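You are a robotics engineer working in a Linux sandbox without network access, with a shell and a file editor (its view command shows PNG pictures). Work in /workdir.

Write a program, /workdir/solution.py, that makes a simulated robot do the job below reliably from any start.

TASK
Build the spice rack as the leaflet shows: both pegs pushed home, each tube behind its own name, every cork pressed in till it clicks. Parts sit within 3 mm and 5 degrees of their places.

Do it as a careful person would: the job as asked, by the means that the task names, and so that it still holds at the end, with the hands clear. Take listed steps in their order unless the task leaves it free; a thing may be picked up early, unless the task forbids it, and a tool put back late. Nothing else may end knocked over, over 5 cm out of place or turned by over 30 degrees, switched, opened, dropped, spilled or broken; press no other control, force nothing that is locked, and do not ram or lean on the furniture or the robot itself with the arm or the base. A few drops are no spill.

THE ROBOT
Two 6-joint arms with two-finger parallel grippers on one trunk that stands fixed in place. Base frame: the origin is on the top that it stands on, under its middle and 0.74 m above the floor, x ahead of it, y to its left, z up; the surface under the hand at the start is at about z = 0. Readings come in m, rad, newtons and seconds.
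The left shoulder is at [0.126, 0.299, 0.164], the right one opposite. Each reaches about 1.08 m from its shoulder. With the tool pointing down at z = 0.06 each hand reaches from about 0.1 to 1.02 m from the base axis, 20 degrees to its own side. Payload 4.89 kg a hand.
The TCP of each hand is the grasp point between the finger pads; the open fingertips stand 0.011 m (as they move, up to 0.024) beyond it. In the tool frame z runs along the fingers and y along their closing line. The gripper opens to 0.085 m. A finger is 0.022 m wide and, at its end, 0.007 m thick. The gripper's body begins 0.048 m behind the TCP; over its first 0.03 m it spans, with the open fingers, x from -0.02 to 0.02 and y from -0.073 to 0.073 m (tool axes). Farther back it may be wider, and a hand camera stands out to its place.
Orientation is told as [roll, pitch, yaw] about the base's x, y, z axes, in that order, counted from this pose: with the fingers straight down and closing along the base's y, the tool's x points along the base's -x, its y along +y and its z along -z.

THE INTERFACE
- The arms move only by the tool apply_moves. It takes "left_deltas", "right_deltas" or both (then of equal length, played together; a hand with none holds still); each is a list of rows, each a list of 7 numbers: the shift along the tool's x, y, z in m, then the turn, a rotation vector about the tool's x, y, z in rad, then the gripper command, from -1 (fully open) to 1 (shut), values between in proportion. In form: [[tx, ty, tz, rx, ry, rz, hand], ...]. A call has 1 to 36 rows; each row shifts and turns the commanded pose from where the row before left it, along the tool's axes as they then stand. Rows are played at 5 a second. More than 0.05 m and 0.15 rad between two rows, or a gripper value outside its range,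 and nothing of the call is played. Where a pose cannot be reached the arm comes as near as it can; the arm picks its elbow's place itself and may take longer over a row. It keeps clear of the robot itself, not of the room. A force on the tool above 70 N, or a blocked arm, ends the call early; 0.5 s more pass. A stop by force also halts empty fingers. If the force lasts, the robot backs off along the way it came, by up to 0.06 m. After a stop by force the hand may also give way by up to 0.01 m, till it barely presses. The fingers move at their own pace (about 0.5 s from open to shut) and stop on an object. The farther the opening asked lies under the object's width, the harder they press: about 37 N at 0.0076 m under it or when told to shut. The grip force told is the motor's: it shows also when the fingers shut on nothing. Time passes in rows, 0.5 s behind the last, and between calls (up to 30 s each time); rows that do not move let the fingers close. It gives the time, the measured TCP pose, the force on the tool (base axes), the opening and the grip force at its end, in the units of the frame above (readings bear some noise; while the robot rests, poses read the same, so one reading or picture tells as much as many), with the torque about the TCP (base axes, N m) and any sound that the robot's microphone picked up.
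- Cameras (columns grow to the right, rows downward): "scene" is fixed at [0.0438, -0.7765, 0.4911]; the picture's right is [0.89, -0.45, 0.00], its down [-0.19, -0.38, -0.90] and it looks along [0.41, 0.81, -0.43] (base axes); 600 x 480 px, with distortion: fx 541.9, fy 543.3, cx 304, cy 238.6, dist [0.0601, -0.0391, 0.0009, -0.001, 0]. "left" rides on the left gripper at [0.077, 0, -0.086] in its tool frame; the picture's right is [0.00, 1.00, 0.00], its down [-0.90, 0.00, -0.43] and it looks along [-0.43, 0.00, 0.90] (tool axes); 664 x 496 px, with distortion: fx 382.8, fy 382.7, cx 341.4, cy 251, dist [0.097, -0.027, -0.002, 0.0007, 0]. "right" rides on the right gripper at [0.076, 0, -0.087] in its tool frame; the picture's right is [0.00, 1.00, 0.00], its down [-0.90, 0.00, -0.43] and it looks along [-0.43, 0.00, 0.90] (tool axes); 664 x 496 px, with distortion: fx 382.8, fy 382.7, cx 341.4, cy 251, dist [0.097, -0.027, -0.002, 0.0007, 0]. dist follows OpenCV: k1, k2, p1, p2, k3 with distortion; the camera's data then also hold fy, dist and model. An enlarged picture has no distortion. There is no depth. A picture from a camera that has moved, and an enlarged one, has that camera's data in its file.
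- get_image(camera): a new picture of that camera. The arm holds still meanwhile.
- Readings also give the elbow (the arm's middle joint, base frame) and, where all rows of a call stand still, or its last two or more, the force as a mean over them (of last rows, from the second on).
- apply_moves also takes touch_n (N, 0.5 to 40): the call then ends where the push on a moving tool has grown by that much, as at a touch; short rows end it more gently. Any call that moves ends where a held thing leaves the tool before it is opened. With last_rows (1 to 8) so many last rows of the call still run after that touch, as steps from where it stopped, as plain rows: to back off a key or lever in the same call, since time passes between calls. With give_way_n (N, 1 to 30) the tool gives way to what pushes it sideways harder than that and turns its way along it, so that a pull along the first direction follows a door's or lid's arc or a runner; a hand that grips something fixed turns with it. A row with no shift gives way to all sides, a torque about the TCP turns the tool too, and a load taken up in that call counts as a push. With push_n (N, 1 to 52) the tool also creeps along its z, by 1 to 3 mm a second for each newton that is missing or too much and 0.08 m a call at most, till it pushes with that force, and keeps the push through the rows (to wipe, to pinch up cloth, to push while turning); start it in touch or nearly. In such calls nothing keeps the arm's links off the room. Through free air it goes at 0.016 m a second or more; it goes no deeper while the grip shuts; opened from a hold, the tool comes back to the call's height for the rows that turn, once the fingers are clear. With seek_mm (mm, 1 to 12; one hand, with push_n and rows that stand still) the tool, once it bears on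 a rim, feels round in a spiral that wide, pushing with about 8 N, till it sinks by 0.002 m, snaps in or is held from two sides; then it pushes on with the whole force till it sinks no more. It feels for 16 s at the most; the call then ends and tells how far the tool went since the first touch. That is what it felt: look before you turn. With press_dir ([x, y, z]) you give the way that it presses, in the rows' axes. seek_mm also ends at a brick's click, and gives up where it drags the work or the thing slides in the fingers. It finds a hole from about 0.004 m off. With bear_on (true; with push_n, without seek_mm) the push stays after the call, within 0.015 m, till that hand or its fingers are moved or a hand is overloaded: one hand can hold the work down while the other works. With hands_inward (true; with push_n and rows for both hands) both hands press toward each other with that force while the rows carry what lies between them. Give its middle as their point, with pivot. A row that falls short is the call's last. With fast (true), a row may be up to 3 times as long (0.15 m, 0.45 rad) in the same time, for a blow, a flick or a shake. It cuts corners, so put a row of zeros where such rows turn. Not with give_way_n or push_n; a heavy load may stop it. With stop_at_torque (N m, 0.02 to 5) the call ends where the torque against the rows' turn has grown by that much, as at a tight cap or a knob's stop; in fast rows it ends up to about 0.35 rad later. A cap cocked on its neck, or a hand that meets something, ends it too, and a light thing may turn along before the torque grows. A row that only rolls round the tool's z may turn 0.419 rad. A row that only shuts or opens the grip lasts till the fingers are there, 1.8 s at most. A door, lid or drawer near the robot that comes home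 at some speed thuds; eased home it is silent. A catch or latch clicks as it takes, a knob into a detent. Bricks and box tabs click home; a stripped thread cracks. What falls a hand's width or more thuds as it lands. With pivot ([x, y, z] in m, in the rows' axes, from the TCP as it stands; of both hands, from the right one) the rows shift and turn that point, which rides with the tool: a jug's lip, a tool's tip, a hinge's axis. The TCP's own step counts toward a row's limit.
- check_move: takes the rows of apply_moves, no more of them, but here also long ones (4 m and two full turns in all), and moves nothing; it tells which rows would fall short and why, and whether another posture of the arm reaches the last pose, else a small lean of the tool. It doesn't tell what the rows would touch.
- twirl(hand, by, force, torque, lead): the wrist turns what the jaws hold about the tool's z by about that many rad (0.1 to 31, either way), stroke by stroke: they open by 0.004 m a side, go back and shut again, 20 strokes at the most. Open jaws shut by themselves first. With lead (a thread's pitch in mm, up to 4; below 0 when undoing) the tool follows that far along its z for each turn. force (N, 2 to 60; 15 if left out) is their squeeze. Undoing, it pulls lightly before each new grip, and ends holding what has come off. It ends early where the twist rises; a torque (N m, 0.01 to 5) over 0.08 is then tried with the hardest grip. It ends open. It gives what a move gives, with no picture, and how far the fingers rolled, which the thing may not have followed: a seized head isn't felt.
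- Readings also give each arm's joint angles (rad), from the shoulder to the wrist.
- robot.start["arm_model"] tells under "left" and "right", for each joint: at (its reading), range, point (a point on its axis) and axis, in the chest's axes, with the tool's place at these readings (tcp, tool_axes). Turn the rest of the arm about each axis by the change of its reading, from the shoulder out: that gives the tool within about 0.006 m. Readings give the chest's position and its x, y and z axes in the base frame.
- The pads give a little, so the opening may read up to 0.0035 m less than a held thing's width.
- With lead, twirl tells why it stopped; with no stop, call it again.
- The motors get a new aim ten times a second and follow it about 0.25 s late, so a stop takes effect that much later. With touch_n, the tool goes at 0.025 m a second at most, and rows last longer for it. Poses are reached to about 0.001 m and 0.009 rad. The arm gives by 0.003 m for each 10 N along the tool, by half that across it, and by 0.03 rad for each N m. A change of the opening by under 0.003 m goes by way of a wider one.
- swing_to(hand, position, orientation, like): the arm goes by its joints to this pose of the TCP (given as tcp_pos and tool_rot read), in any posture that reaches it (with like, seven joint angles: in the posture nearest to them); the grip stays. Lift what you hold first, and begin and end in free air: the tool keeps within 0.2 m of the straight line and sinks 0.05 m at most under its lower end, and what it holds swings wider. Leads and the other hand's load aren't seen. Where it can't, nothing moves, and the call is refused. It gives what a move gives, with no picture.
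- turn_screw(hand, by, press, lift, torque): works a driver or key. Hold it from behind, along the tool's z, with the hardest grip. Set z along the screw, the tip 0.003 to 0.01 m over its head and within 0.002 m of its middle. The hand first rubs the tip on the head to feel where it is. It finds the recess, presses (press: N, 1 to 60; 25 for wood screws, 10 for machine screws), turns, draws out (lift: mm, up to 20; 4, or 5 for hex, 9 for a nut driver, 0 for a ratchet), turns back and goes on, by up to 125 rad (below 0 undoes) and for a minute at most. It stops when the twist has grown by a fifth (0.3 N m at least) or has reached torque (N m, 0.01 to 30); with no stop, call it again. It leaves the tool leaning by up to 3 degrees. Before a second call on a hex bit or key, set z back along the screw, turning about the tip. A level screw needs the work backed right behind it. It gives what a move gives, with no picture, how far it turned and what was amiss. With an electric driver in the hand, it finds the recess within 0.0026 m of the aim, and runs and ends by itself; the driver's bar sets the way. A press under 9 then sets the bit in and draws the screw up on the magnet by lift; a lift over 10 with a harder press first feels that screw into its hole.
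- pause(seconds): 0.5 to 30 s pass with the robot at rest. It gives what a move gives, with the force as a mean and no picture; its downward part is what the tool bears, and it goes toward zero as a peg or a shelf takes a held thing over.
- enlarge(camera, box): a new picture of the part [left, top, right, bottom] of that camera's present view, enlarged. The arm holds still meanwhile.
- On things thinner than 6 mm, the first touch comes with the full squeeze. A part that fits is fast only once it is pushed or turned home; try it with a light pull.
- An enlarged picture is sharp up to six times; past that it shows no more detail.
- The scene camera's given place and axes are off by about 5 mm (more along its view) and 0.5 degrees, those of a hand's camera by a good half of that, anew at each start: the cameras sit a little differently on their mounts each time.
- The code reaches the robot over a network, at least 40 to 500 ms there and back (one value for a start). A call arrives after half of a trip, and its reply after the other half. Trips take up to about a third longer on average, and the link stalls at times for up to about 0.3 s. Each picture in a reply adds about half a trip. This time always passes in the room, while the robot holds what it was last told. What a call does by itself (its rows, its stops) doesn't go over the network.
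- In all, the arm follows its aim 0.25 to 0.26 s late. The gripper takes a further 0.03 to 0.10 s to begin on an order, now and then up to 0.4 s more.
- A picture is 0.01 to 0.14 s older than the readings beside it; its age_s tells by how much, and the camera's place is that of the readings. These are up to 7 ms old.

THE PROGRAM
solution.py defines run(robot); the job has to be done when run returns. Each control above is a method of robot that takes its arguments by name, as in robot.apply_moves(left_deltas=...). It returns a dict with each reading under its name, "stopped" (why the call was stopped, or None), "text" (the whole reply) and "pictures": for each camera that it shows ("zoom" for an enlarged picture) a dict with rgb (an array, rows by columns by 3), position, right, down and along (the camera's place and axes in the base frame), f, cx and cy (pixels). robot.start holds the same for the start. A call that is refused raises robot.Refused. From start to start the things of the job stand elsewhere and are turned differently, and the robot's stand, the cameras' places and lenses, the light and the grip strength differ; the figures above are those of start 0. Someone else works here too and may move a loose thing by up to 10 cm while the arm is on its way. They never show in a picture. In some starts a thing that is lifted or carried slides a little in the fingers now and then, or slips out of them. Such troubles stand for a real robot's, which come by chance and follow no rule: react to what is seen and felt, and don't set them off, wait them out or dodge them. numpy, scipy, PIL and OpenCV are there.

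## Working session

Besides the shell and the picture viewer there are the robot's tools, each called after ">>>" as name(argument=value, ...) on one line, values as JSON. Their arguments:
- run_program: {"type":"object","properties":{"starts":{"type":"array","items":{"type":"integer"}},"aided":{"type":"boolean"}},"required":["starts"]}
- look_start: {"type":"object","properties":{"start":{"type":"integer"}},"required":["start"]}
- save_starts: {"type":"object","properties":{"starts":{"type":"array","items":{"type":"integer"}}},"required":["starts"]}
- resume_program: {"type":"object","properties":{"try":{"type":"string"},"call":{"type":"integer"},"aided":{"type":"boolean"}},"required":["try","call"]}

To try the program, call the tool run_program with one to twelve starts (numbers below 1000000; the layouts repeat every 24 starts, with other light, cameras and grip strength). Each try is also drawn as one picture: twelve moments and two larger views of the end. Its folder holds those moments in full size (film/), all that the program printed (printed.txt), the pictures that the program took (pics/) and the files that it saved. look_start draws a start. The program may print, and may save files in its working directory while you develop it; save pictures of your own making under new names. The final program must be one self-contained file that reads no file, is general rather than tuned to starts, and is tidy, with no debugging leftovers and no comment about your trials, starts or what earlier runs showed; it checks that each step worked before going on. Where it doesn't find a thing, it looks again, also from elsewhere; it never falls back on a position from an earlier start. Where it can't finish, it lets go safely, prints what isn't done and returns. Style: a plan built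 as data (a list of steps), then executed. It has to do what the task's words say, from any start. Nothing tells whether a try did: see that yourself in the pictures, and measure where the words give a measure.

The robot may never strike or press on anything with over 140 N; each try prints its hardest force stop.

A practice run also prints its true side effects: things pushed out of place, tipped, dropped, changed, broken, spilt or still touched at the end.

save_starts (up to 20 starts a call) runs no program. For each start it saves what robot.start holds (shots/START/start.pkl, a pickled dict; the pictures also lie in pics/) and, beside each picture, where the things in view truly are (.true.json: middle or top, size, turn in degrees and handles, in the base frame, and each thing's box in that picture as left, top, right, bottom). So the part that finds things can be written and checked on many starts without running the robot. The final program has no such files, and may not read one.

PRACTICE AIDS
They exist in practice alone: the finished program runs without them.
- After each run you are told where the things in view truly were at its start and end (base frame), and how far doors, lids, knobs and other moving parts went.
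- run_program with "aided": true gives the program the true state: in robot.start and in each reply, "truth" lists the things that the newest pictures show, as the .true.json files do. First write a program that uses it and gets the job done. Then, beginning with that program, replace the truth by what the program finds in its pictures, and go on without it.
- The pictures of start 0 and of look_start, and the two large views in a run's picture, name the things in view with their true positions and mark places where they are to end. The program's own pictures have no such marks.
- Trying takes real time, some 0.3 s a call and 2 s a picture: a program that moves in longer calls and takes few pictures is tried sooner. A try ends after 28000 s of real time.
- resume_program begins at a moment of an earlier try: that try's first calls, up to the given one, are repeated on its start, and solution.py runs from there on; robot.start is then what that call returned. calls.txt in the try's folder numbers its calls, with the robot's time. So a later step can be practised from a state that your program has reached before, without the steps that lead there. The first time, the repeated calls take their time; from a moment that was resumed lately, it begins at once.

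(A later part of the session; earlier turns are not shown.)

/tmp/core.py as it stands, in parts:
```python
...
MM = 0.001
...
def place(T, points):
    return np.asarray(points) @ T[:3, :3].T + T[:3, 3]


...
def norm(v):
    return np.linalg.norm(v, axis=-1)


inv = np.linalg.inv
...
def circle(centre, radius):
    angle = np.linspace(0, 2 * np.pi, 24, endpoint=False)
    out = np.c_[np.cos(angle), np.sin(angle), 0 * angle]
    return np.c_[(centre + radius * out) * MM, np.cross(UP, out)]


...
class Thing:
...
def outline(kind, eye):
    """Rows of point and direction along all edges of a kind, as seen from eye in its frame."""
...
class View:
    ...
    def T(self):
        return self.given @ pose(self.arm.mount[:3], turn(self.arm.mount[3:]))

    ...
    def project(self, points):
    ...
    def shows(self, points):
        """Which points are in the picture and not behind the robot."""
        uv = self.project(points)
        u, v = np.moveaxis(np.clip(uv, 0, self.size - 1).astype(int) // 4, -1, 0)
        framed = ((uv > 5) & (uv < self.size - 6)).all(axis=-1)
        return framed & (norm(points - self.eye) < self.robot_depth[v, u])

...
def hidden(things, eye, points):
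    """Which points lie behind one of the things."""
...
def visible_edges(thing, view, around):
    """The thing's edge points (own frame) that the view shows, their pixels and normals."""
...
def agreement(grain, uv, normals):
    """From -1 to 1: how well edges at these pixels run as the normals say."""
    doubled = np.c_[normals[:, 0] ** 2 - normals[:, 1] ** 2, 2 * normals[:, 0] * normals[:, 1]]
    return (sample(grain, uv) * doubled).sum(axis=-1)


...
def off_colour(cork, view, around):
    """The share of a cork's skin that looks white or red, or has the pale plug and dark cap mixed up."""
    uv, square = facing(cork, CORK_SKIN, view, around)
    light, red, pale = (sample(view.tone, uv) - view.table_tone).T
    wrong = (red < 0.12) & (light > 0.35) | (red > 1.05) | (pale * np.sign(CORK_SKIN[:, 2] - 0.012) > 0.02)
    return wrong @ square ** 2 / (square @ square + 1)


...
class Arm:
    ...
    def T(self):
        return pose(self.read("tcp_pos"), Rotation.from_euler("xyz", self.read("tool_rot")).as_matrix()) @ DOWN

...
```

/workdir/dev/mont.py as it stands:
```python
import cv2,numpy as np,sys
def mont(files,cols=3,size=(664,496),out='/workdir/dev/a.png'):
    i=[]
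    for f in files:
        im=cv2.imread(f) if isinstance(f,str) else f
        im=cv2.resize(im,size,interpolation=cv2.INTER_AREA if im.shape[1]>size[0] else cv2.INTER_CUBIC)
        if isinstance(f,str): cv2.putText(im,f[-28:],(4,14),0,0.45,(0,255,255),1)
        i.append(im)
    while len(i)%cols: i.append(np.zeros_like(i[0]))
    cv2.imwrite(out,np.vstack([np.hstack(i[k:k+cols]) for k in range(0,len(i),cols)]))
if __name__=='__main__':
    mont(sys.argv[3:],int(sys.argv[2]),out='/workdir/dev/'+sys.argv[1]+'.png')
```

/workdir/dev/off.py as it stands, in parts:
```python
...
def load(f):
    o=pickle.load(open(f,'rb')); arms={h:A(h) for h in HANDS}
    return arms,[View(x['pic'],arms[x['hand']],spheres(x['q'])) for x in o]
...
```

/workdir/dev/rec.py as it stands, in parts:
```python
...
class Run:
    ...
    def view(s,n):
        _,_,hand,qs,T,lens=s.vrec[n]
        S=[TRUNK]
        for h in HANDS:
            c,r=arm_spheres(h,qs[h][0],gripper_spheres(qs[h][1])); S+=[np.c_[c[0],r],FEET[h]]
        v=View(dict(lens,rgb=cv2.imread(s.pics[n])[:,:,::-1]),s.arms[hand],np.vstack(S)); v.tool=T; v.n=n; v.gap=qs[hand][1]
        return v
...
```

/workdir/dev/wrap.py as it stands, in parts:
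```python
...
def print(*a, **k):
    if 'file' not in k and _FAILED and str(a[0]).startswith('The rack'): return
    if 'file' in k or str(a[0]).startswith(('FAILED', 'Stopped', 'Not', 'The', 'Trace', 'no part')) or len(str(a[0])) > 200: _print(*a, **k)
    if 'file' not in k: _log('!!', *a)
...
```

```bash
cd /workdir; python3 dev/sum.py 029 | cut -c1-2200; ls runs | tail -12
```

```text
# 029_start169 upright 2@76 R !!! INJECT upright 2 row 3/22 at [ 452. - thud !the upright slipped out of the fingers R/45 s0.7 L rim rim rim rim rim s12.4 !stopped 12 mm short of its seat s-0.1 o0.7 | peg 2@224 R !!! INJECT peg 2 row 8/13 at [279. -11. 1 thud !the peg slipped out of the fingers DRAG !no way to grip the peg, nor to draw it o DRAG !the peg could not be gripped where it la DRAG !the peg could not be gripped where it la L s16.2 o14.6 PT o0.1 | tube 3@359 L s3.1 o1.6 PT o2.7 | cork 2@498 L !the fingers did not shut on the cork R snap s-0.1 o1.4 | cork 4@557 R !!! INJECT cork 4 row 13/17 at [264.  74. thud !the cork slipped out of the fingers L snap s-1.2 o3.1 | cork 6@619 L/30 !the left arm fell short of a pose chk chk chk chk chk chk chk chk chk chk chk chk chk chk chk chk chk chk chk chk chk oNone !!! list index out of range !!! FAILED cork 6 | cork 7@649 chk chk chk chk chk chk !the left arm would meet the robot's body chk chk chk chk chk chk !the left arm would meet the robot's body chk chk chk chk chk chk !the left arm would meet the robot's body chk chk chk chk chk chk !the left arm would meet the robot's body chk chk chk chk chk chk !the left arm would meet the robot's body chk chk chk chk chk chk !the left arm would meet the robot's body chk chk chk chk chk chk !the left arm would meet the robot's body chk chk chk chk chk chk !the left arm would meet the robot's body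 chk chk chk chk chk chk !the left arm would meet the robot's body !!! FAILED cork 7 chk chk chk
# 029_start170 upright 1@56 L !!! INJECT upright 1 row 8/18 at [263.  5 !the upright slipped out of the fingers L s-0.1 o1.6 | peg 2@160 L !!! INJECT peg 2 row 6/12 at [ 377. -144. thud !the peg slipped out of the fingers R s14.9 o16.4 PT o0.9 | tube 1@209 R !no room to grip the tube that way L s-0.1 o0.9 | tube 3@255 L s2.5 o1.3 PT o1.4 | cork 4@419 R !!! INJECT cork 4 row 9/19 at [ 476. -198 thud, !the cork slipped out of the fingers R snap s0.1 o-0.5 | cork 7@504 R/135 !!! INJECT cork 7 row 9/28 at [ 502. -373 thud !the cork slipped out of the fingers L/45 HOLDv91[3.6, 0.2, -4.3, -0.6, -0.8, -0.6] sNone !no room to put the cork in that way HOLDv92[-0.7, 1.6, -3.4, 0.1, 7.9, 0.2] sNone oNone oNone oNone R/45 HOLDv120[1.7, -0.5, -4.0, 0.0, 7.2, 0.0] s4.0 L snap s-0.3 o-0.9 !!! The rack is built.
# 029_start174 upright 1@56 L !!! INJECT upright 1 row 12/19 at [326. 1 thud !the upright slipped out of the fingers R s31.9 !stopped 32 mm short of its seat s31.9 !stopped 32 mm short of its seat s31.9 !stopped 32 mm short of its seat !it does not go in s0.2 L/8 s30.1 !stopped 30 mm short of its seat s0.1 o1.2 | upright 2@153 R/45 !the upright is not where it was R !the upright is not where it was R/45 !the upright is not where it was R/45 !the upright is not where it was R/45 !the upright is not where it was DRAG !the upright could not be gripped where i oNone oNone oNone oNone !!! no part for upright 2 was found !!! FAILED upright 2 !upright 2, rail, peg 1, peg 2, tube 1, t
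# 029_start181 upright 1@56 L !!! INJECT upright 1 row 12/20 at [316. 1 thud !the upright slipped out of the fingers L s-0.1 o2.6 | upright 2@96 L/45 !the upright is not where it was L/45 !the upright is not where it was L/90 !the upright is not where it was oNone oNone oNone oNone !!! no part for upright 2 was found !!! FAILED upright 2 !upright 2, rail, peg 1, peg 2, tube 1, t
# 029_start182 upright 1@56 L !!! INJECT upright 1 row 11/19 at [338. 2 thud !the upright slipped out of the fingers L rim s0.1 o0.5 | upright 2@102 DRAG !the upright could not be gripped where i L/45 s1.0 L HOLDv29[-0.6, 0.9, 29.4, 5.8, 4.9, -3.0] rim rim rim s-0.1 o1.0 | peg 1@196 R !the peg slipped out of the fingers R s14.3 o14.5 PT o0.1 | peg 2@250 L !!! INJECT peg 2 row 4/14 at [414. 174. 1 thud !the peg slipped out of the fingers L rim s21.7 o23.1 PT o0.2 | tube 1@305 L HOLDv51[0.3, 0.1, 6.6, -3.1, 2.4, 0.0] rim s0.4 o1.3 | cork 3@498 L !!! INJECT cork 3 row 3/16 at [509. -87.  !the cork slipped out of the fingers R snap s-0.8 o-0.2 | cork 7@600 R/15 !!! INJECT cork 7 row 27/32 at [310.  -4. !the cork slipped out of the fingers R !the cork slipped out of the fingers R s6.1 o-4.3 snap PT o1.9 !!! The rack is built.
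# 029_start184 upright 1@56 R !!! INJECT upright 1 row 8/27 at [ 537. - thud !the upright slipped out of the fingers R s0.1 o0.3 | peg 2@183 R !!! INJECT peg 2 row 15/23 at [329.  66.  thud !the peg slipped out of the fingers DRAG !the peg could not be gripped where it la L/8 rim s14.0 o15.2 PT o0.3 | cork 3@436 L !!! INJECT cork 3 row 5/17 at [ 179. -150 thud !the cork slipped out of the fingers R snap s-0.5 o-0.5 | cork 5@498 L !the cork is not where it was R snap s-0.6 o-0.9 | cork 6@535 L !!! INJECT cork 6 row 7/15 at [ 241. -160 thud !the cork slipped out of the fingers R/45 s-0.1 L snap s-0.5 o-1.9 | cork 7@600 L/90 s-0.2 R/45 s-0.3 R HOLDv102[-2.1, 0.8, -0.0, -1.7, -5.9, -0.0] snap s-1.3 o1.3 !!! The rack is built.
# 029_start185 upright 1@56 R !!! INJECT upright 1 row 12/31 at [ 489.  thud !the upright slipped out of the fingers R s-0.1 o0.7 | peg 1@141 R !!! INJECT peg 1 row 4/18 at [458. -86. 1 thud !the peg slipped out of the fingers R s14.1 o14.0 PT o-0.1 | cork 4@421 L !!! INJECT cork 4 row 14/17 at [232.  75. thud !the cork slipped out of the fingers L HOLDv76[-2.5, -0.3, 0.0, -0.5, -7.2, -0.0] snap s-1.4 o-0.9 | cork 6@481 R/15 !!! INJECT cork 6 row 18/25 at [270.  -1. thud !the cork slipped out of the fingers L/135 s1.1 R/45 HOLDv88[1.6, 0.4, -5.7, 0.1, 3.0, 0.1] sNone !no room to put the cork in that way sNone sNone sNone sNone R snap s-0.1 o-0.8 | cork 7@585 R/135 sNone !no room to put the cork in that way sNone sNone sNone sNone sNone s-0.5 R/90 s-0.2 L/45 s0.2 L !the cork slipped out of the fingers R/135 s0.3 L/45 !the fingers met something on their way t oNone oNone oNone oNone !!! no part for cork 7 was found !!! FAILED cork 7
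# 029_start186 upright 2@76 R !!! INJECT upright 2 row 7/29 at [ 327. - thud !the upright slipped out of the fingers R/45 s-0.2 R s-0.1 o0.8 | peg 1@157 R !the peg is not where it was L HOLDv36[3.0, 0.1, 0.0, 2.3, -1.8, -2.4] s16.2 o16.6 PT oNone oNone !it is not in its seat oNone L HOLDv46[3.3, 0.4, 0.0, -0.1, -0.4, 0.6] s43.6 !stopped 44 mm short of its seat HOLDv47[-2.7, -0.3, -0.5, 5.9, 17.8, -4.1] rim rim rim rim rim s26.2 !stopped 26 mm short of its seat rim rim rim rim rim s31.8 !stopped 32 mm short of its seat !it does not go in HOLDv49[-0.5, -0.3, -4.6, 0.0, 182.5, 0.0] sNone sNone sNone sNone sNone sNone sNone sNone sNone sNone sNone sNone sNone sNone sNone sNone sNone sNone sNone sNone sNone sNone sNone sNone sNone sNone HOLDv75[-1.5, 1.1, 2.2, 1.7, -12.2, -5.6] s-0.4 oNone R rim rim rim rim rim s30.1 !stopped 30 mm short of its seat HOLDv81[-1.0, -0.0, -3.1, 4.5, 11.0, 4.2] s45.2 !stopped 45 mm short of its seat rim rim rim rim rim s32.4 !stopped 32 mm short of its seat !it does not go in oNone oNone R !the fingers did not shut on the peg oNone oNone oNone oNone DRAG !no way to grip the peg, nor to draw it o oNone oNone oNone oNone !!! no part for peg 1 was found !!! FAILED peg 1 | peg 2@737 oNone oNone oNone oNone !!! no part for peg 2 was found !!! FAILED peg 2 | cork 3@1041 R !!! INJECT cork 3 row 8/20 at [ 357. -247 thud !the cork slipped out of the fingers R !the cork lies another way than it seemed R snap s-1.4 o-1.2 | cork 6@1127 L/15 !!! INJECT cork 6 row 5/27 at [ 356. -184 thud !the cork slipped out of the fingers L/30 snap s-0.4 o0.5 | cork 7@1171 L/90 s-0.0 R/45 HOLDv233[-2.3, 0.9, 0.0, -1.0, 1.0, -1.0] s-1.3 R snap s-0.6 o-0.3
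# 029_start187 upright 2@76 L !!! INJECT upright 2 row 2/15 at [209.  4 !the upright slipped out of the fingers L s0.1 o-0.7 | peg 2@163 R !!! INJECT peg 2 row 2/14 at [465.  86. 1 !the peg slipped out of the fingers oNone R/90 s0.0 R/45 s0.2 L s20.1 o19.4 PT o0.6 | cork 1@420 L !!! INJECT cork 1 row 7/16 at [439.  -9.  thud !the cork slipped out of the fingers oNone L snap s-0.1 o1.2 | cork 6@540 R !!! INJECT cork 6 row 2/16 at [ 369. -364 !the cork slipped out of the fingers R/135 s2.5 L/45 s-0.0 L snap s-0.6 o-1.0 | cork 7@622 DRAG !the cork could not be gripped where it l L/45 HOLDv108[-3.1, 1.2, -0.1, 0.9, 13.4, -0.9] s0.2 R snap s-0.6 o-0.7 !!! The rack is built.
# 029_start188 upright 2@76 R/8 !!! INJECT upright 2 row 21/29 at [367. 1 thud !the upright slipped out of the fingers L/90 !the fingers met something on their way t L/90 !the fingers met something on their way t L/90 !the fingers met something on their way t L/90 !the fingers met something on their way t L/90 !the fingers met something on their way t L/45 !the upright is not where it was L/45 !the upright is not where it was L/45 !the upright is not where it was !!! FAILED upright 2 !upright 2, rail, peg 1, peg 2, tube 1, t
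027_start167
028_start157
029_start169
029_start170
029_start174
029_start181
029_start182
029_start184
029_start185
029_start186
029_start187
029_start188
```

```bash
cd /workdir; awk '/== peg 1/,/== peg 2/' runs/029_start186/log.txt | grep -v "^   call" | cut -c1-150 | head -60
```

```text
== peg 1 call 157 t=290
pick peg  at [415.   53.1   8. ] right cost 0.8 lean 0 call 159
   fit measure_part peg v[31] s=0.00 d=[  1.    1.6   0.    0.    0.2 -73.2]
!! peg 1: the peg is not where it was
   fit take_stock leaflet v[32, 33, 34] s=0.90 d=[ -2.7   3.9  -0.7   2.8   0.  -11.1]
   fit take_stock block v[32, 33, 34] s=0.83 d=[-0.3  0.3 -0.1  1.8  0.  -7.2]
   fit take_stock holder v[32, 33, 34] s=0.76 d=[-0.1  0.3 -0.  -1.4 -0.   5.5]
   fit take_stock tube v[32, 33, 34] s=0.83 d=[-0.4  0.2 -0.1  0.   0.   0. ]
   fit take_stock tube v[32, 33, 34] s=0.76 d=[-0.3  0.2 -0.1  0.   0.   0. ]
   fit take_stock peg v[32, 33, 34] s=0.56 d=[ -0.7   3.2  -0.2   3.4   0.  -13.7]
   fit take_stock cork v[32, 33, 34] s=0.56 d=[0.8 0.4 0.2 0.  0.  0. ]
   fit take_stock cork v[32, 33, 34] s=0.55 d=[-0.6 -0.4 -0.2  0.   0.   0. ]
   fit take_stock cork v[32, 33, 34] s=0.75 d=[-0.8  2.2 -0.2  0.   0.   0. ]
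   fit take_stock cork v[32, 33, 34] s=0.66 d=[-0.   1.1 -0.   0.   0.   0. ]
   fit follow_rack rail v[32, 33, 34] s=0.83 d=[ 0.   1.9  0.   2.5  0.  -9.9]
stock {'plinth': 1, 'leaflet': 1, 'rail': 1, 'block': 1, 'holder': 1, 'tube': 7, 'upright': 2, 'peg': 2, 'cork': 7} [  20. -598.] [742. 588.]
pick peg  at [475.   19.6   8. ] left cost 0.8 lean 0 call 175
   fit measure_part peg v[35] s=0.72 d=[ 1.5  0.5 -0.  -0.  -0.  -2. ]
   fit measure_hold peg v[36] s=0.66 d=[ 3.   0.1  0.   2.3 -1.8 -2.4]
   fit measure_hold peg v[36] s=0.67 d=[ 2.5  0.1  1.   2.7 -7.2 -1.9]
   fit measure_hold peg v[36] s=0.67 d=[  2.4   0.1   1.3  -0.  -21.3  -0. ]
   fit measure_hold peg v[36] s=0.68 d=[ 2.5  0.1 -7.   1.9 -6.6 -2.5]
   fit measure_hold peg v[36] s=0.67 d=[  2.3   0.1  -6.6   0.  -22.8  -0. ]
   HOLD peg v36 [ 3.   0.1  0.   2.3 -1.8 -2.4]
   fit follow_rack rail v[36] s=0.81 d=[-0.1  0.4 -0.   0.   0.   0.1]
   fit measure_seat upright v[36] s=0.62 d=[ -0.2  -0.1   0.    4.7 -16.4   0. ]
   short 16.2
   fit follow_rack rail v[37] s=0.79 d=[-0.2 -0.2  0.   0.   0.   0.1]
   fit stands_out peg v[37] s=0.16 d=[-4.   0.2 -0.1 -0.8  4.3  0. ]
   fit stands_out peg v[37] s=0.39 d=[-3.6  0.3 -0.1 -0.7  9.3 -0. ]
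   fit stands_out peg v[37] s=0.59 d=[-2.6  0.2 -0.1 -0.3 16.7 -0. ]
   fit stands_out peg v[37] s=0.58 d=[ 4.4  0.2  0.1 -0.1 14.8 -0. ]
   out 16.6
   pushed True
   fit follow_rack rail v[38] s=0.76 d=[ 0.1  0.3  0.   0.  -0.   1.3]
   fit stands_out peg v[38] s=0.45 d=[  0.4   0.3   0.  -18.2   3.    0. ]
   fit stands_out peg v[38] s=0.20 d=[-3.6  0.2 -0.1 -4.5  2.6  0. ]
   fit stands_out peg v[38] s=0.13 d=[-2.9  0.1 -0.1 -2.4  1.5  0. ]
   fit stands_out peg v[38] s=0.16 d=[-1.7  0.2 -0.1 -2.8  0.5  0. ]
   out None
   fit follow_rack rail v[39, 40, 41] s=0.85 d=[ 0.2 -0.3  0.   0.1  0.  -0.5]
   fit stands_out peg v[39, 40, 41] s=0.45 d=[ -0.1   0.5   0.  -38.4  11.5  -7.6]
   fit stands_out peg v[39, 40, 41] s=0.34 d=[  0.5   4.1   0.3 -23.5  -0.7  -4.7]
   fit stands_out peg v[39, 40, 41] s=0.08 d=[ -0.5  -1.5  -0.2  -4.9 -10.8  -1. ]
   fit stands_out peg v[39, 40, 41] s=0.09 d=[ -0.5  -2.   -0.2  15.3 -16.4   3. ]
   out None
!! peg 1: it is not in its seat
   fit take_stock block v[42, 43, 44] s=0.79 d=[ 1.7 -0.6  0.4 -1.8 -0.   7.1]
   fit take_stock peg v[42, 43, 44] s=0.61 d=[  1.1  -1.2   0.3  13.8   0.2 -53.5]
   fit take_stock cork v[42, 43, 44] s=0.81 d=[0.1 0.  0.  0.  0.  0. ]
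   fit take_stock cork v[42, 43, 44] s=0.76 d=[1.4 1.8 0.4 0.  0.  0. ]
   fit take_stock cork v[42, 43, 44] s=0.83 d=[ 2.8 -2.   0.7  0.   0.   0. ]
   fit take_stock cork v[42, 43, 44] s=0.78 d=[1.5 0.2 0.4 0.  0.  0. ]
   fit take_stock cork v[42, 43, 44] s=0.65 d=[2.8 0.3 0.7 0.  0.  0. ]
   fit take_stock cork v[42, 43, 44] s=0.39 d=[1.5 0.1 0.4 0.  0.  0. ]
   fit take_stock cork v[42, 43, 44] s=0.63 d=[2.9 1.2 0.7 0.  0.  0. ]
   fit follow_rack rail v[42, 43, 44] s=0.86 d=[ 0.  -3.  -0.  -2.3 -0.   8.9]
stock {'plinth': 1, 'leaflet': 1, 'rail': 1, 'block': 1, 'holder': 1, 'tube': 7, 'upright': 2, 'peg': 1, 'cork': 6} [  20. -598.] [742. 588.]
   fit follow_rack rail v[42, 43, 44] s=0.86 d=[-0.  -0.  -0.  -0.1 -0.   0.2]
   fit stands_out peg v[42, 43, 44] s=0.38 d=[ -0.2   0.4  -0.  -11.4 -11.1  -3. ]
```

```bash
cd /workdir; cat > /tmp/st.py <<'E'
import sys,glob; sys.path.insert(0,'/workdir/dev')
import pickle,numpy as np
from collections import defaultdict
D=defaultdict(list)
for d in sorted(glob.glob('/workdir/runs/02[4-9]*')):
    try: rec=pickle.load(open(d+'/rec.pkl','rb'))
    except Exception: continue
    g=defaultdict(list)
    for r in rec:
        if r[0]=='fit': g[(r[1],r[2],tuple(r[5]))].append(r[9])
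    for (who,kind,vs),s in g.items(): D[(who,kind)].append((max(s),d[-12:],vs))
for k,v in sorted(D.items()):
    s=np.array([x[0] for x in v]); print(k,len(s),np.percentile(s,[0,2,5,10,25,50]).round(2))
E
python3 /tmp/st.py
```

```text
('follow_rack', 'plinth') 260 [0.71 0.74 0.76 0.78 0.81 0.84]
('follow_rack', 'rail') 1352 [0.   0.64 0.7  0.73 0.76 0.8 ]
('measure_hold', 'cork') 328 [0.48 0.54 0.57 0.58 0.61 0.65]
('measure_hold', 'peg') 166 [0.61 0.65 0.67 0.68 0.71 0.73]
('measure_hold', 'rail') 31 [0.72 0.73 0.74 0.76 0.77 0.79]
('measure_hold', 'tube') 195 [0.66 0.68 0.7  0.72 0.75 0.78]
('measure_hold', 'upright') 104 [0.44 0.7  0.72 0.74 0.78 0.79]
('measure_part', 'cork') 309 [0.   0.51 0.62 0.66 0.7  0.73]
('measure_part', 'peg') 83 [0.   0.19 0.46 0.64 0.7  0.72]
('measure_part', 'rail') 32 [0.9  0.9  0.91 0.92 0.93 0.94]
('measure_part', 'tube') 174 [0.21 0.65 0.68 0.7  0.72 0.76]
('measure_part', 'upright') 100 [0.28 0.29 0.34 0.39 0.79 0.82]
('measure_seat', 'plinth') 304 [0.48 0.54 0.6  0.65 0.7  0.77]
('measure_seat', 'tube') 239 [0.   0.53 0.54 0.6  0.64 0.72]
('measure_seat', 'upright') 91 [0.39 0.45 0.52 0.53 0.58 0.61]
('pick', 'cork') 45 [0.38 0.39 0.39 0.4  0.66 0.69]
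('pick', 'peg') 13 [0.68 0.68 0.69 0.69 0.71 0.74]
('pick', 'rail') 6 [0.93 0.93 0.94 0.94 0.94 0.95]
('pick', 'tube') 35 [0.69 0.69 0.7  0.72 0.74 0.77]
('pick', 'upright') 13 [0.74 0.74 0.74 0.75 0.81 0.85]
('stands_out', 'cork') 241 [-0.05  0.    0.1   0.57  0.63  0.67]
('stands_out', 'peg') 155 [-0.11 -0.04 -0.02  0.05  0.46  0.57]
('stands_out', 'rail') 31 [0.75 0.79 0.81 0.83 0.86 0.88]
('stands_out', 'tube') 280 [-0.05 -0.03  0.12  0.25  0.62  0.74]
('stands_out', 'upright') 74 [-0.11 -0.05  0.01  0.27  0.77  0.81]
('take_stock', 'block') 238 [0.48 0.76 0.8  0.82 0.86 0.89]
('take_stock', 'cork') 239 [0.4  0.59 0.66 0.68 0.75 0.81]
('take_stock', 'holder') 175 [0.57 0.69 0.72 0.75 0.79 0.83]
('take_stock', 'leaflet') 217 [0.64 0.72 0.75 0.8  0.86 0.88]
('take_stock', 'peg') 65 [0.48 0.54 0.56 0.6  0.61 0.63]
('take_stock', 'rail') 43 [0.85 0.85 0.86 0.88 0.89 0.92]
('take_stock', 'tube') 128 [0.45 0.66 0.72 0.74 0.77 0.81]
('take_stock', 'upright') 6 [0.53 0.53 0.54 0.56 0.61 0.7 ]
```

```bash
cd /workdir; cat > /tmp/pe.py <<'E'
import sys; sys.path.insert(0,'/workdir/dev')
from rec import *
items=[]
for d in sorted(glob.glob('/workdir/runs/02[4-9]*')):
    try: r=Run(os.path.basename(d))
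    except Exception: continue
    g={}
    for f in r.fits:
        if f[1]=='stands_out' and f[2]=='peg' and len(f[5])==1: g.setdefault(f[5][0],[]).append(f)
    for n,fs in g.items():
        f=max(fs,key=lambda f:f[9])
        if f is fs[0]: items.append((f[9],os.path.basename(d),n,f))
items.sort(key=lambda x:x[0])
print([(round(s,2),d[-3:],n) for s,d,n,f in items])
ims=[]
for s,d,n,f in items[:4]+items[len(items)//2:len(items)//2+1]+items[-1:]:
    r=Run(d); v=r.view(n); t=Thing('peg',f[4]); ar=[Thing(k,T) for k,T in f[8]]
    _,uv,nm=visible_edges(t,v,ar); a=agreement(v.grain,uv,nm)
    lo,hi=uv.min(0)-15,uv.max(0)+15; k=min(600/(hi-lo)); tt=300-k*(lo+hi)/2
    im=cv2.warpAffine((255*(v.rgb[:,:,::-1]/255)**0.7).astype(np.uint8),np.array([[k,0,tt[0]],[0,k,tt[1]]]),(600,600),flags=cv2.INTER_CUBIC)
    for u,x in zip(uv*k+tt,a): cv2.circle(im,(int(u[0]),int(u[1])),3,(0,int(255*max(x,0)),int(255*(1-max(x,0)))),-1)
    cv2.putText(im,f'{d[-3:]} v{n} {s:.2f}',(4,16),0,0.6,(0,255,255),1); ims.append(im)
mont(ims,3,(600,600))
E
python3 /tmp/pe.py
```

```text
[(0.4, '162', 36), (0.44, '166', 52), (0.45, '186', 38), (0.46, '133', 34), (0.46, '161', 36), (0.46, '124', 37), (0.47, '139', 32), (0.47, '136', 34), (0.47, '159', 60), (0.47, '141', 35), (0.48, '121', 39), (0.48, '132', 28), (0.48, '129', 37), (0.48, '146', 33), (0.49, '132', 36), (0.49, '123', 36), (0.49, '182', 41), (0.49, '159', 52), (0.5, '162', 32), (0.5, '128', 37), (0.5, '141', 31), (0.51, '128', 33), (0.51, '169', 35), (0.51, '134', 34), (0.51, '123', 32), (0.52, '121', 31), (0.52, '184', 43), (0.52, '131', 35), (0.52, '127', 55), (0.54, '125', 32), (0.54, '166', 40), (0.54, '134', 30), (0.54, '167', 72), (0.55, '127', 63), (0.55, '170', 40), (0.55, '185', 36), (0.56, '146', 37), (0.57, '129', 41), (0.58, '124',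 42), (0.58, '130', 37), (0.58, '169', 52), (0.58, '185', 40), (0.59, '167', 76), (0.6, '136', 29), (0.6, '187', 32), (0.6, '187', 52), (0.6, '131', 39), (0.6, '126', 32), (0.61, '126', 28), (0.62, '130', 29), (0.63, '170', 32), (0.65, '182', 49), (0.65, '125', 51), (0.65, '184', 32)]
```

View /workdir/dev/a.png

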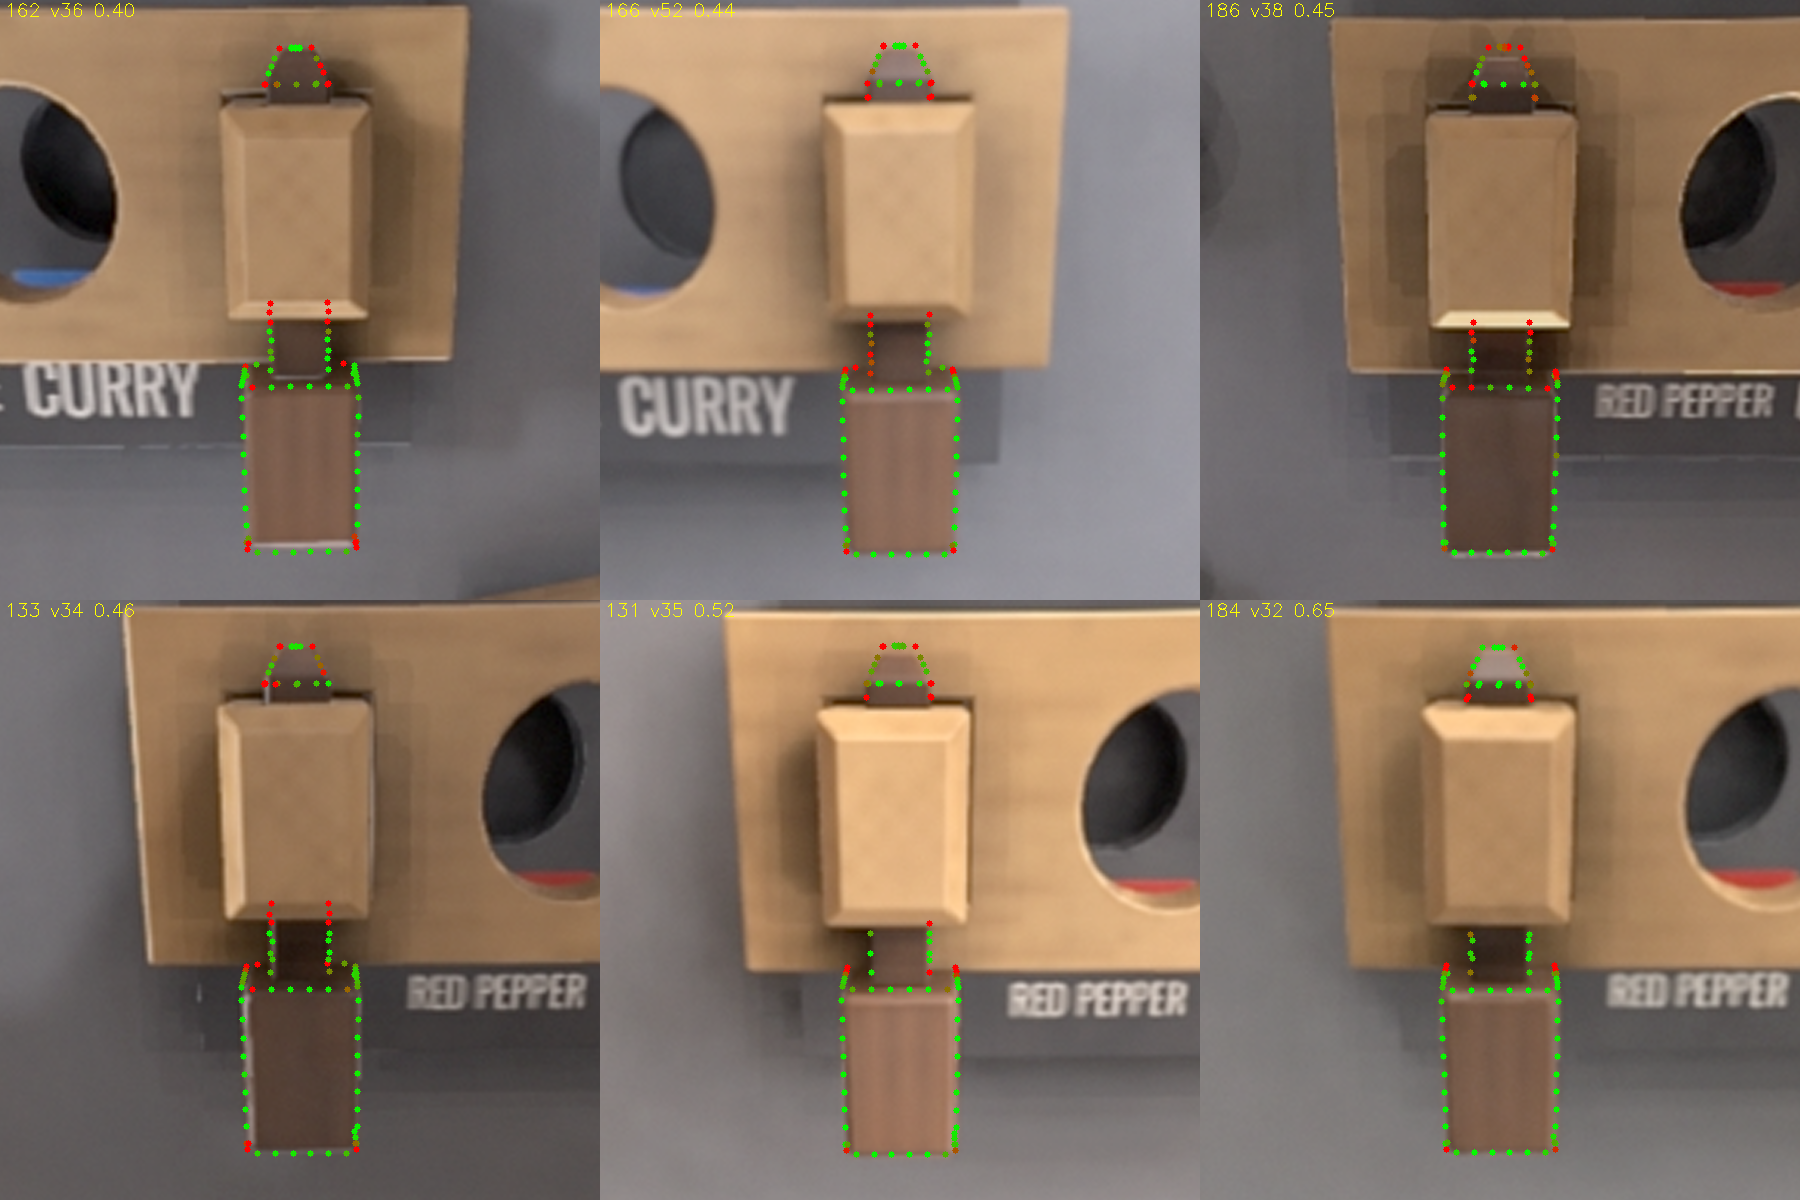

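```bash
cd /workdir; cat > /tmp/pw.py <<'E'
import sys; sys.path.insert(0,'/workdir/dev')
from rec import *
from collections import defaultdict
def sup2(thing,views,around):
    out=[]
    marks=[np.zeros(8)];W=[np.ones(8)]
    for view in views:
        edges = outline(thing.kind, place(inv(thing.T), view.eye))
        points = place(thing.T, edges[:, :3])
        keep = view.shows(points)
        keep[keep] = ~hidden([t for t in around if t is not thing] + [thing], view.eye, points[keep])
        if not keep.any(): continue
        uv = view.project(points[keep])
        along = view.project(place(thing.T, edges[keep, :3] + 0.1 * MM * edges[keep, 3:])) - uv
        nm=along[:, ::-1] * [1, -1] / (norm(along)[:, None] + 1e-12)
        ray=points[keep]-view.eye; ray/=norm(ray)[:,None]
        s=norm(np.cross(ray,edges[keep,3:]@thing.T[:3,:3].T))
        wrong = max(0, off_colour(thing, view, around) - 0.15) if thing.kind == "cork" else 0
        marks.append(agreement(view.grain, uv, nm)-0.7*wrong); W.append(s)
    m=np.concatenate(marks);w=np.concatenate(W)
    return m.mean(), m@w/w.sum(), m[w>0.4].mean(), m[w>0.5].mean()
D=defaultdict(list)
for d in sorted(glob.glob('/workdir/runs/02[579]*'))[::2]:
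    try: r=Run(os.path.basename(d))
    except Exception: continue
    g={}
    for f in r.fits:
        if f[1] in('stands_out','measure_part','measure_hold','measure_seat') and len(f[5])<=3 and (f[2] in('peg','upright') or f[5][0]%3==0): g.setdefault((f[1],f[2],tuple(f[5])),[]).append(f)
    for (who,kind,ns),fs in g.items():
        f=max(fs,key=lambda f:f[9])
        D[(who,kind,f[9]>0.39)].append(sup2(Thing(kind,f[4]),[r.view(n) for n in ns],[Thing(k,T) for k,T in f[8]]))
for k,v in sorted(D.items()):
    v=np.array(v); print(k,len(v),'min',v.min(0),'med',np.median(v,0),'max',v.max(0))
E
time python3 /tmp/pw.py
```

```text
('measure_hold', 'cork', True) 43 min [0.11 0.08 0.11 0.06] med [0.62 0.61 0.62 0.62] max [0.83 0.79 0.78 0.78]
('measure_hold', 'peg', True) 59 min [0.63 0.67 0.65 0.65] med [0.73 0.76 0.78 0.77] max [0.81 0.83 0.84 0.84]
('measure_hold', 'rail', True) 5 min [0.72 0.72 0.72 0.72] med [0.78 0.78 0.78 0.78] max [0.85 0.84 0.85 0.85]
('measure_hold', 'tube', True) 52 min [0.67 0.65 0.67 0.65] med [0.76 0.74 0.76 0.74] max [0.83 0.81 0.83 0.8 ]
('measure_hold', 'upright', True) 39 min [0.7  0.68 0.7  0.7 ] med [0.79 0.76 0.78 0.75] max [0.87 0.85 0.86 0.84]
('measure_part', 'cork', True) 67 min [0.22 0.2  0.19 0.19] med [0.73 0.71 0.73 0.71] max [0.8  0.77 0.78 0.77]
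('measure_part', 'peg', False) 1 min [0.05 0.04 0.04 0.04] med [0.05 0.04 0.04 0.04] max [0.05 0.04 0.04 0.04]
('measure_part', 'peg', True) 44 min [0.56 0.68 0.7  0.69] med [0.73 0.77 0.78 0.79] max [0.81 0.82 0.84 0.84]
('measure_part', 'rail', True) 2 min [0.92 0.92 0.92 0.92] med [0.94 0.93 0.94 0.94] max [0.95 0.95 0.95 0.95]
('measure_part', 'tube', True) 20 min [0.7  0.65 0.65 0.55] med [0.76 0.73 0.73 0.7 ] max [0.83 0.8  0.78 0.75]
('measure_part', 'upright', False) 5 min [0.28 0.2  0.24 0.18] med [0.35 0.34 0.36 0.36] max [0.37 0.4  0.43 0.43]
('measure_part', 'upright', True) 39 min [0.76 0.71 0.72 0.66] med [0.83 0.78 0.79 0.75] max [0.88 0.85 0.86 0.83]
('measure_seat', 'plinth', True) 68 min [0.52 0.53 0.52 0.52] med [0.76 0.76 0.76 0.76] max [0.92 0.92 0.92 0.92]
('measure_seat', 'tube', True) 33 min [0.53 0.51 0.46 0.4 ] med [0.72 0.68 0.67 0.63] max [0.79 0.74 0.74 0.71]
('measure_seat', 'upright', True) 37 min [0.39 0.4  0.38 0.38] med [0.62 0.54 0.53 0.53] max [0.74 0.65 0.65 0.65]
('stands_out', 'cork', False) 2 min [0.1  0.05 0.09 0.01] med [0.1  0.06 0.09 0.05] max [0.11 0.06 0.1  0.1 ]
('stands_out', 'cork', True) 26 min [0.13 0.12 0.11 0.11] med [0.63 0.63 0.63 0.63] max [0.78 0.75 0.78 0.78]
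('stands_out', 'peg', False) 1 min [0.18 0.13 0.18 0.14] med [0.18 0.13 0.18 0.14] max [0.18 0.13 0.18 0.14]
('stands_out', 'peg', True) 54 min [0.4  0.48 0.48 0.48] med [0.6  0.64 0.66 0.66] max [0.78 0.78 0.77 0.78]
('stands_out', 'rail', True) 6 min [0.83 0.83 0.83 0.83] med [0.87 0.87 0.87 0.87] max [0.93 0.93 0.93 0.93]
('stands_out', 'tube', False) 9 min [-0.05 -0.02 -0.05 -0.05] med [0.23 0.1  0.04 0.04] max [0.32 0.21 0.16 0.16]
('stands_out', 'tube', True) 28 min [0.39 0.28 0.24 0.24] med [0.76 0.71 0.73 0.68] max [0.82 0.78 0.81 0.77]
('stands_out', 'upright', False) 1 min [0. 0. 0. 0.] med [0. 0. 0. 0.] max [0. 0. 0. 0.]
('stands_out', 'upright', True) 27 min [0.73 0.65 0.64 0.56] med [0.81 0.76 0.76 0.71] max [0.88 0.85 0.85 0.82]
real	0m46.381s
user	0m38.314s
sys	0m6.555s
```

```bash
cd /workdir; awk '/== cork 6/,/== cork 7/' runs/029_start169/log.txt | cut -c1-330 | head -24; echo; awk '/== cork 7/,0' runs/029_start185/log.txt | grep -v "fit take_stock\|fit follow\|fit measure_hold" | cut -c1-170 | head -90
```

```text
== cork 6 call 619 t=1060
pick cork  at [ 115.2 -318.3   12.5] left cost 3.3 lean 30 call 621
   fit measure_part cork v[98] s=0.68 d=[-1.8  0.9  1.1  0.   0.   0. ]
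   call 624 t=1071 left pick F=[-0.2  0.4  0. ] gap=0.0423
   call 626 t=1073 left pick F=[-0.7  0.1 -0.1] gap=0.0268 left hand out of reach, approached as far as the arm can: row 3 (row 3: the arm would meet the robot's body; s
!! cork 6: the left arm fell short of a pose
   check 627  would fall short: row 1, 2, 3, 4, 5, 6, 7, 8 (row 1: the arm would meet the robot's body; short by 0.014 m and 0.0 rad; another posture of the arm reaches the last pose)
   check 628  short: row 1, 2, 3, 4, 5, 6, 7, 8, 9, 10, 11 (row 1: the arm would meet the robot's body; short by 0.013 m and 0.0 rad; another posture of the arm reaches the last pose)
   check 629  short: row 1, 2, 3, 4, 5, 6, 7, 8, 9, 10, 11 (row 1: the arm would meet the robot's body; short by 0.013 m and 0.0 rad; another posture of the arm reaches the last pose)
   check 630  short: row 1, 2, 3, 4, 5, 6, 7, 8, 9, 10, 11 (row 1: the arm would meet the robot's body; short by 0.013 m and 0.0 rad; another posture of the arm reaches the last pose)
   check 631  short: row 1, 2, 3, 4, 5, 6, 7, 8, 9, 10, 11 (row 1: the arm would meet the robot's body; short by 0.013 m and 0.0 rad; another posture of the arm reaches the last pose)
   check 632  short: row 1, 2, 3, 4, 5, 6, 7, 8, 9, 10, 11 (row 1: the arm would meet the robot's body; short by 0.013 m and 0.0 rad; another posture of the arm reaches the last pose)
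   check 633  short: row 1, 2, 3, 4, 5, 6, 7, 8, 9, 10, 11 (row 1: the arm would meet the robot's body; short by 0.013 m and 0.0 rad; another posture of the arm reaches the last pose)
   check 634  short: row 1, 2, 3, 4, 5, 6, 7, 8, 9, 10, 11 (row 1: the arm would meet the robot's body; short by 0.013 m and 0.0 rad; another posture of the arm reaches the last pose)
   check 635  short: row 1, 2, 3, 4, 5, 6, 7, 8, 9, 10, 11 (row 1: the arm would meet the robot's body; short by 0.013 m and 0.0 rad; another posture of the arm reaches the last pose)
   check 636  short: row 1, 2, 3, 4, 5, 6, 7, 8, 9, 10, 11 (row 1: the arm would meet the robot's body; short by 0.013 m and 0.0 rad; another posture of the arm reaches the last pose)
   check 637  short: row 1, 2, 3, 4, 5, 6, 7, 8, 9, 10, 11 (row 1: the arm would meet the robot's body; short by 0.013 m and 0.0 rad; another posture of the arm reaches the last pose)
   check 638  short: row 1, 2, 3, 4, 5, 6, 7, 8, 9, 10, 11 (row 1: the arm would meet the robot's body; short by 0.013 m and 0.0 rad; another posture of the arm reaches the last pose)
   call 640 t=1077 left glide F=[-0.4  0.7 -0.3] gap=0.0353 left hand out of reach, approached as far as the arm can: row 1 (row 1: the arm would meet the robot's body; s
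   check 641 rt: row 1, 2, 3, 4, 5, 6, 7, 8, 9, 10, 11, 12 (row 1: the arm would meet the robot's body; short by 0.014 m and 0.0 rad; another posture of the arm reaches the last pose)
   check 642 rt: row 1, 2, 3, 4, 5, 6, 7, 8, 9, 10, 11, 12 (row 1: the arm would meet the robot's body; short by 0.014 m and 0.0 rad; another posture of the arm reaches the last pose)
   check 643 rt: row 1, 2, 3, 4, 5, 6, 7, 8, 9, 10, 11, 12 (row 1: the arm would meet the robot's body; short by 0.014 m and 0.0 rad; another posture of the arm reaches the last pose)
   check 644 rt: row 1, 2, 3, 4, 5, 6, 7, 8, 9, 10, 11, 12 (row 1: the arm would meet the robot's body; short by 0.014 m and 0.0 rad; another posture of the arm reaches the last pose)
   check 645 rt: row 1, 2, 3, 4, 5, 6, 7, 8, 9, 10, 11, 12 (row 1: the arm would meet the robot's body; short by 0.014 m and 0.0 rad; another posture of the arm reaches the last pose)

== cork 7 call 585 t=1116
pick cork  at [292.2  -6.1  12.9] right cost 3.5 lean 135 call 587
   fit measure_part cork v[99] s=0.62 d=[-0.3 -0.3 -0.3 -4.2  0.   4.2]
   call 590 t=1130 right pick F=[-0.7 -0.3 -0.2] gap=0.0423
   call 591 t=1132 right pick F=[ 1.6 -0.6  2.5] gap=0.0273
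   call 592 t=1134 right pick F=[-0.4  0.1 -0.4] gap=0.0273
   HOLD cork v100 [-0.9 -0.3  0.  -4.1  2.2  4.1]
   short None
!! cork 7: no room to put the cork in that way
   HOLD cork v101 [ 0.2  0.6  0.  -1.6  5.2  1.6]
   short None
   HOLD cork v102 [-0.1 -0.6 -0.  -2.  -4.3  2. ]
   short None
   HOLD cork v103 [ 1.4  0.5  0.  -1.1  3.1  1. ]
   short None
   HOLD cork v104 [-0.6  0.2  0.  -1.1  3.2  1.1]
   short None
   HOLD cork v105 [-0.5  0.2  0.   0.5  1.3 -0.5]
   short None
   HOLD cork v106 [-0.5 -0.3 -0.  -0.1 -3.6  0.1]
   call 616 t=1174 right lead_in F=[-0.2  0.4 -0.2] gap=0.0267
   call 620 t=1180 right lead_in F=[0.1 0.4 0.5] gap=0.0267 stopped in row 11 (right hand): the force on the tool changed by as much as was asked; the commanded pose now 
   short -0.5
pick cork  at [360.  -60.   12.9] right cost 2.6 lean 90 call 625
   fit measure_part cork v[107] s=0.58 d=[-1.3  1.  -0.  -0.  -0.   5.2]
   call 628 t=1200 right pick F=[ 0.1 -0.2 -0.9] gap=0.0412
   call 630 t=1203 right pick F=[-1.   0.1  0.1] gap=0.0246
   HOLD cork v108 [ 0.7 -0.4 -0.   2.7  0.1 -0.4]
   call 635 t=1211 right lead_in F=[-0.6 -0.3  0.3] gap=0.0246
   call 640 t=1219 right lead_in F=[-0.1 -0.4  0.5] gap=0.0246 stopped in row 11 (right hand): the force on the tool changed by as much as was asked; the commanded pose n
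   short -0.2
pick cork  at [360.  -60.   12.9] left cost 3.9 lean 45 call 646
   fit measure_part cork v[109] s=0.70 d=[ 0.4  0.8  0.4 -7.1  0.   7.1]
   call 649 t=1240 left pick F=[0.1 0.5 0.8] gap=0.0425
   call 651 t=1243 left pick F=[ 0.  -0.3 -0.5] gap=0.0268
   HOLD cork v110 [-1.2  1.1 -0.  -1.7  1.3  1.7]
   call 656 t=1254 left lead_in F=[ 0.3 -0.8  0.9] gap=0.0268
   call 661 t=1262 left lead_in F=[0.4 0.7 0.7] gap=0.0268 stopped in row 11 (left hand): the force on the tool changed by as much as was asked; the commanded pose now l
   short 0.2
pick cork  at [360.  -60.   12.5] left cost 0.9 lean 0 call 665
   fit measure_part cork v[111] s=0.75 d=[1.1 0.3 0.  0.  0.  0. ]
   call 668 t=1274 left pick F=[ 0.1 -0.1  0. ] gap=0.0426
   call 670 t=1278 left pick F=[-0.6 -0.2 -0.5] gap=0.0268
   call 672 t=1280 left travel F=[0.9 0.7 0.1] gap=0.0 stopped in row 8 (left hand): the held thing left the tool; the commanded pose is now the measured one
!! cork 7: the cork slipped out of the fingers
stock {'plinth': 1, 'leaflet': 1, 'rail': 1, 'block': 1, 'holder': 1, 'tube': 7, 'upright': 2, 'peg': 2, 'cork': 7} [  20. -596.] [744. 588.]
pick cork  at [341.    7.3  13. ] right cost 4.1 lean 135 call 687
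   fit measure_part cork v[115] s=0.66 d=[ 0.7  0.3 -0.7  0.   0.   0. ]
   call 690 t=1322 right pick F=[ 0.1  0.4 -0.7] gap=0.042
   call 692 t=1326 right pick F=[ 0.5  0.5 -1.4] gap=0.0266
   HOLD cork v116 [-1.4 -0.5  0.   1.6 11.9 -1.5]
   call 697 t=1336 right lead_in F=[-0.8 -0.9 -0.1] gap=0.0266
   call 702 t=1344 right lead_in F=[-0.7 -0.3  0.2] gap=0.0266 stopped in row 11 (right hand): the force on the tool changed by as much as was asked; the commanded pose n
   short 0.3
pick cork  at [360.  -60.   12.9] left cost 3.9 lean 45 call 708
   fit measure_part cork v[117] s=0.71 d=[-0.5 -8.2 -0.4  5.  -0.  -5. ]
   fit measure_part cork v[118] s=0.71 d=[ 0.1  0.2  0.1 -5.5  0.   5.5]
   call 714 t=1366 left pick F=[0.1 0.3 0.3] gap=0.0427 stopped in row 11 (left hand): the force on the tool changed by as much as was asked; the commanded pose now l
!! cork 7: the fingers met something on their way to the cork
stock {'plinth': 1, 'leaflet': 1, 'rail': 1, 'block': 1, 'holder': 1, 'tube': 7, 'upright': 2, 'peg': 2, 'cork': 6} [  20. -596.] [744. 588.]
   fit stands_out cork v[119, 120, 121] s=-0.03 d=[ -0.9  -0.6   3.5 -12.    2.   -3. ]
   fit stands_out cork v[119, 120, 121] s=-0.05 d=[ -0.8  -0.6   2.5 -11.2   1.7  -2.8]
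   out None
   fallen_in []
stock {'plinth': 1, 'leaflet': 1, 'rail': 1, 'block': 1, 'holder': 1, 'tube': 7, 'upright': 2, 'peg': 2, 'cork': 6} [  20. -596.] [744. 588.]
   fit stands_out cork v8 s=0.16 d=[-0.8 -0.9  2.2  3.3 -1.6  0. ]
   fit stands_out cork v8 s=0.21 d=[-0.2 -0.6  0.5 -0.7 -5.6 -0. ]
   out None
   fallen_in []
stock {'plinth': 1, 'leaflet': 1, 'rail': 1, 'block': 1, 'holder': 1, 'tube': 7, 'upright': 2, 'peg': 2, 'cork': 6} [  20. -596.] [744. 588.]
   fit stands_out cork v8 s=0.05 d=[ 0.6 -0.3  5.2  4.   8.4  0. ]
   fit stands_out cork v8 s=0.09 d=[0.7 0.2 3.3 2.8 7.3 0. ]
   out None
   fallen_in []
stock {'plinth': 1, 'leaflet': 1, 'rail': 1, 'block': 1, 'holder': 1, 'tube': 7, 'upright': 2, 'peg': 2, 'cork': 6} [  20. -596.] [744. 588.]
   fit stands_out cork v7 s=-0.05 d=[-0.8  0.1 -4.8 -5.9  6.4 -0. ]
   fit stands_out cork v7 s=-0.05 d=[-0.8 -0.1  1.7 -2.3 10.6 -0. ]
   out None
   fallen_in []
!! no part for cork 7 was found
!! FAILED cork 7
```

```bash
cd /workdir; cat > /tmp/v1.py <<'E'
import sys; sys.path.insert(0,'/workdir/dev')
from rec import *
r=Run(sys.argv[1]); ims=[]
for n in map(int,sys.argv[2:]):
    v=r.view(n); im=v.rgb[:,:,::-1].astype(np.uint8).copy(); cv2.putText(im,f'v{n}',(4,16),0,0.6,(0,255,255),1); ims.append(im)
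mont(ims,min(3,len(ims)),(664,496))
E
python3 /tmp/v1.py 029_start185 117 118 119 120 121 122
```

```text
(no output)
```

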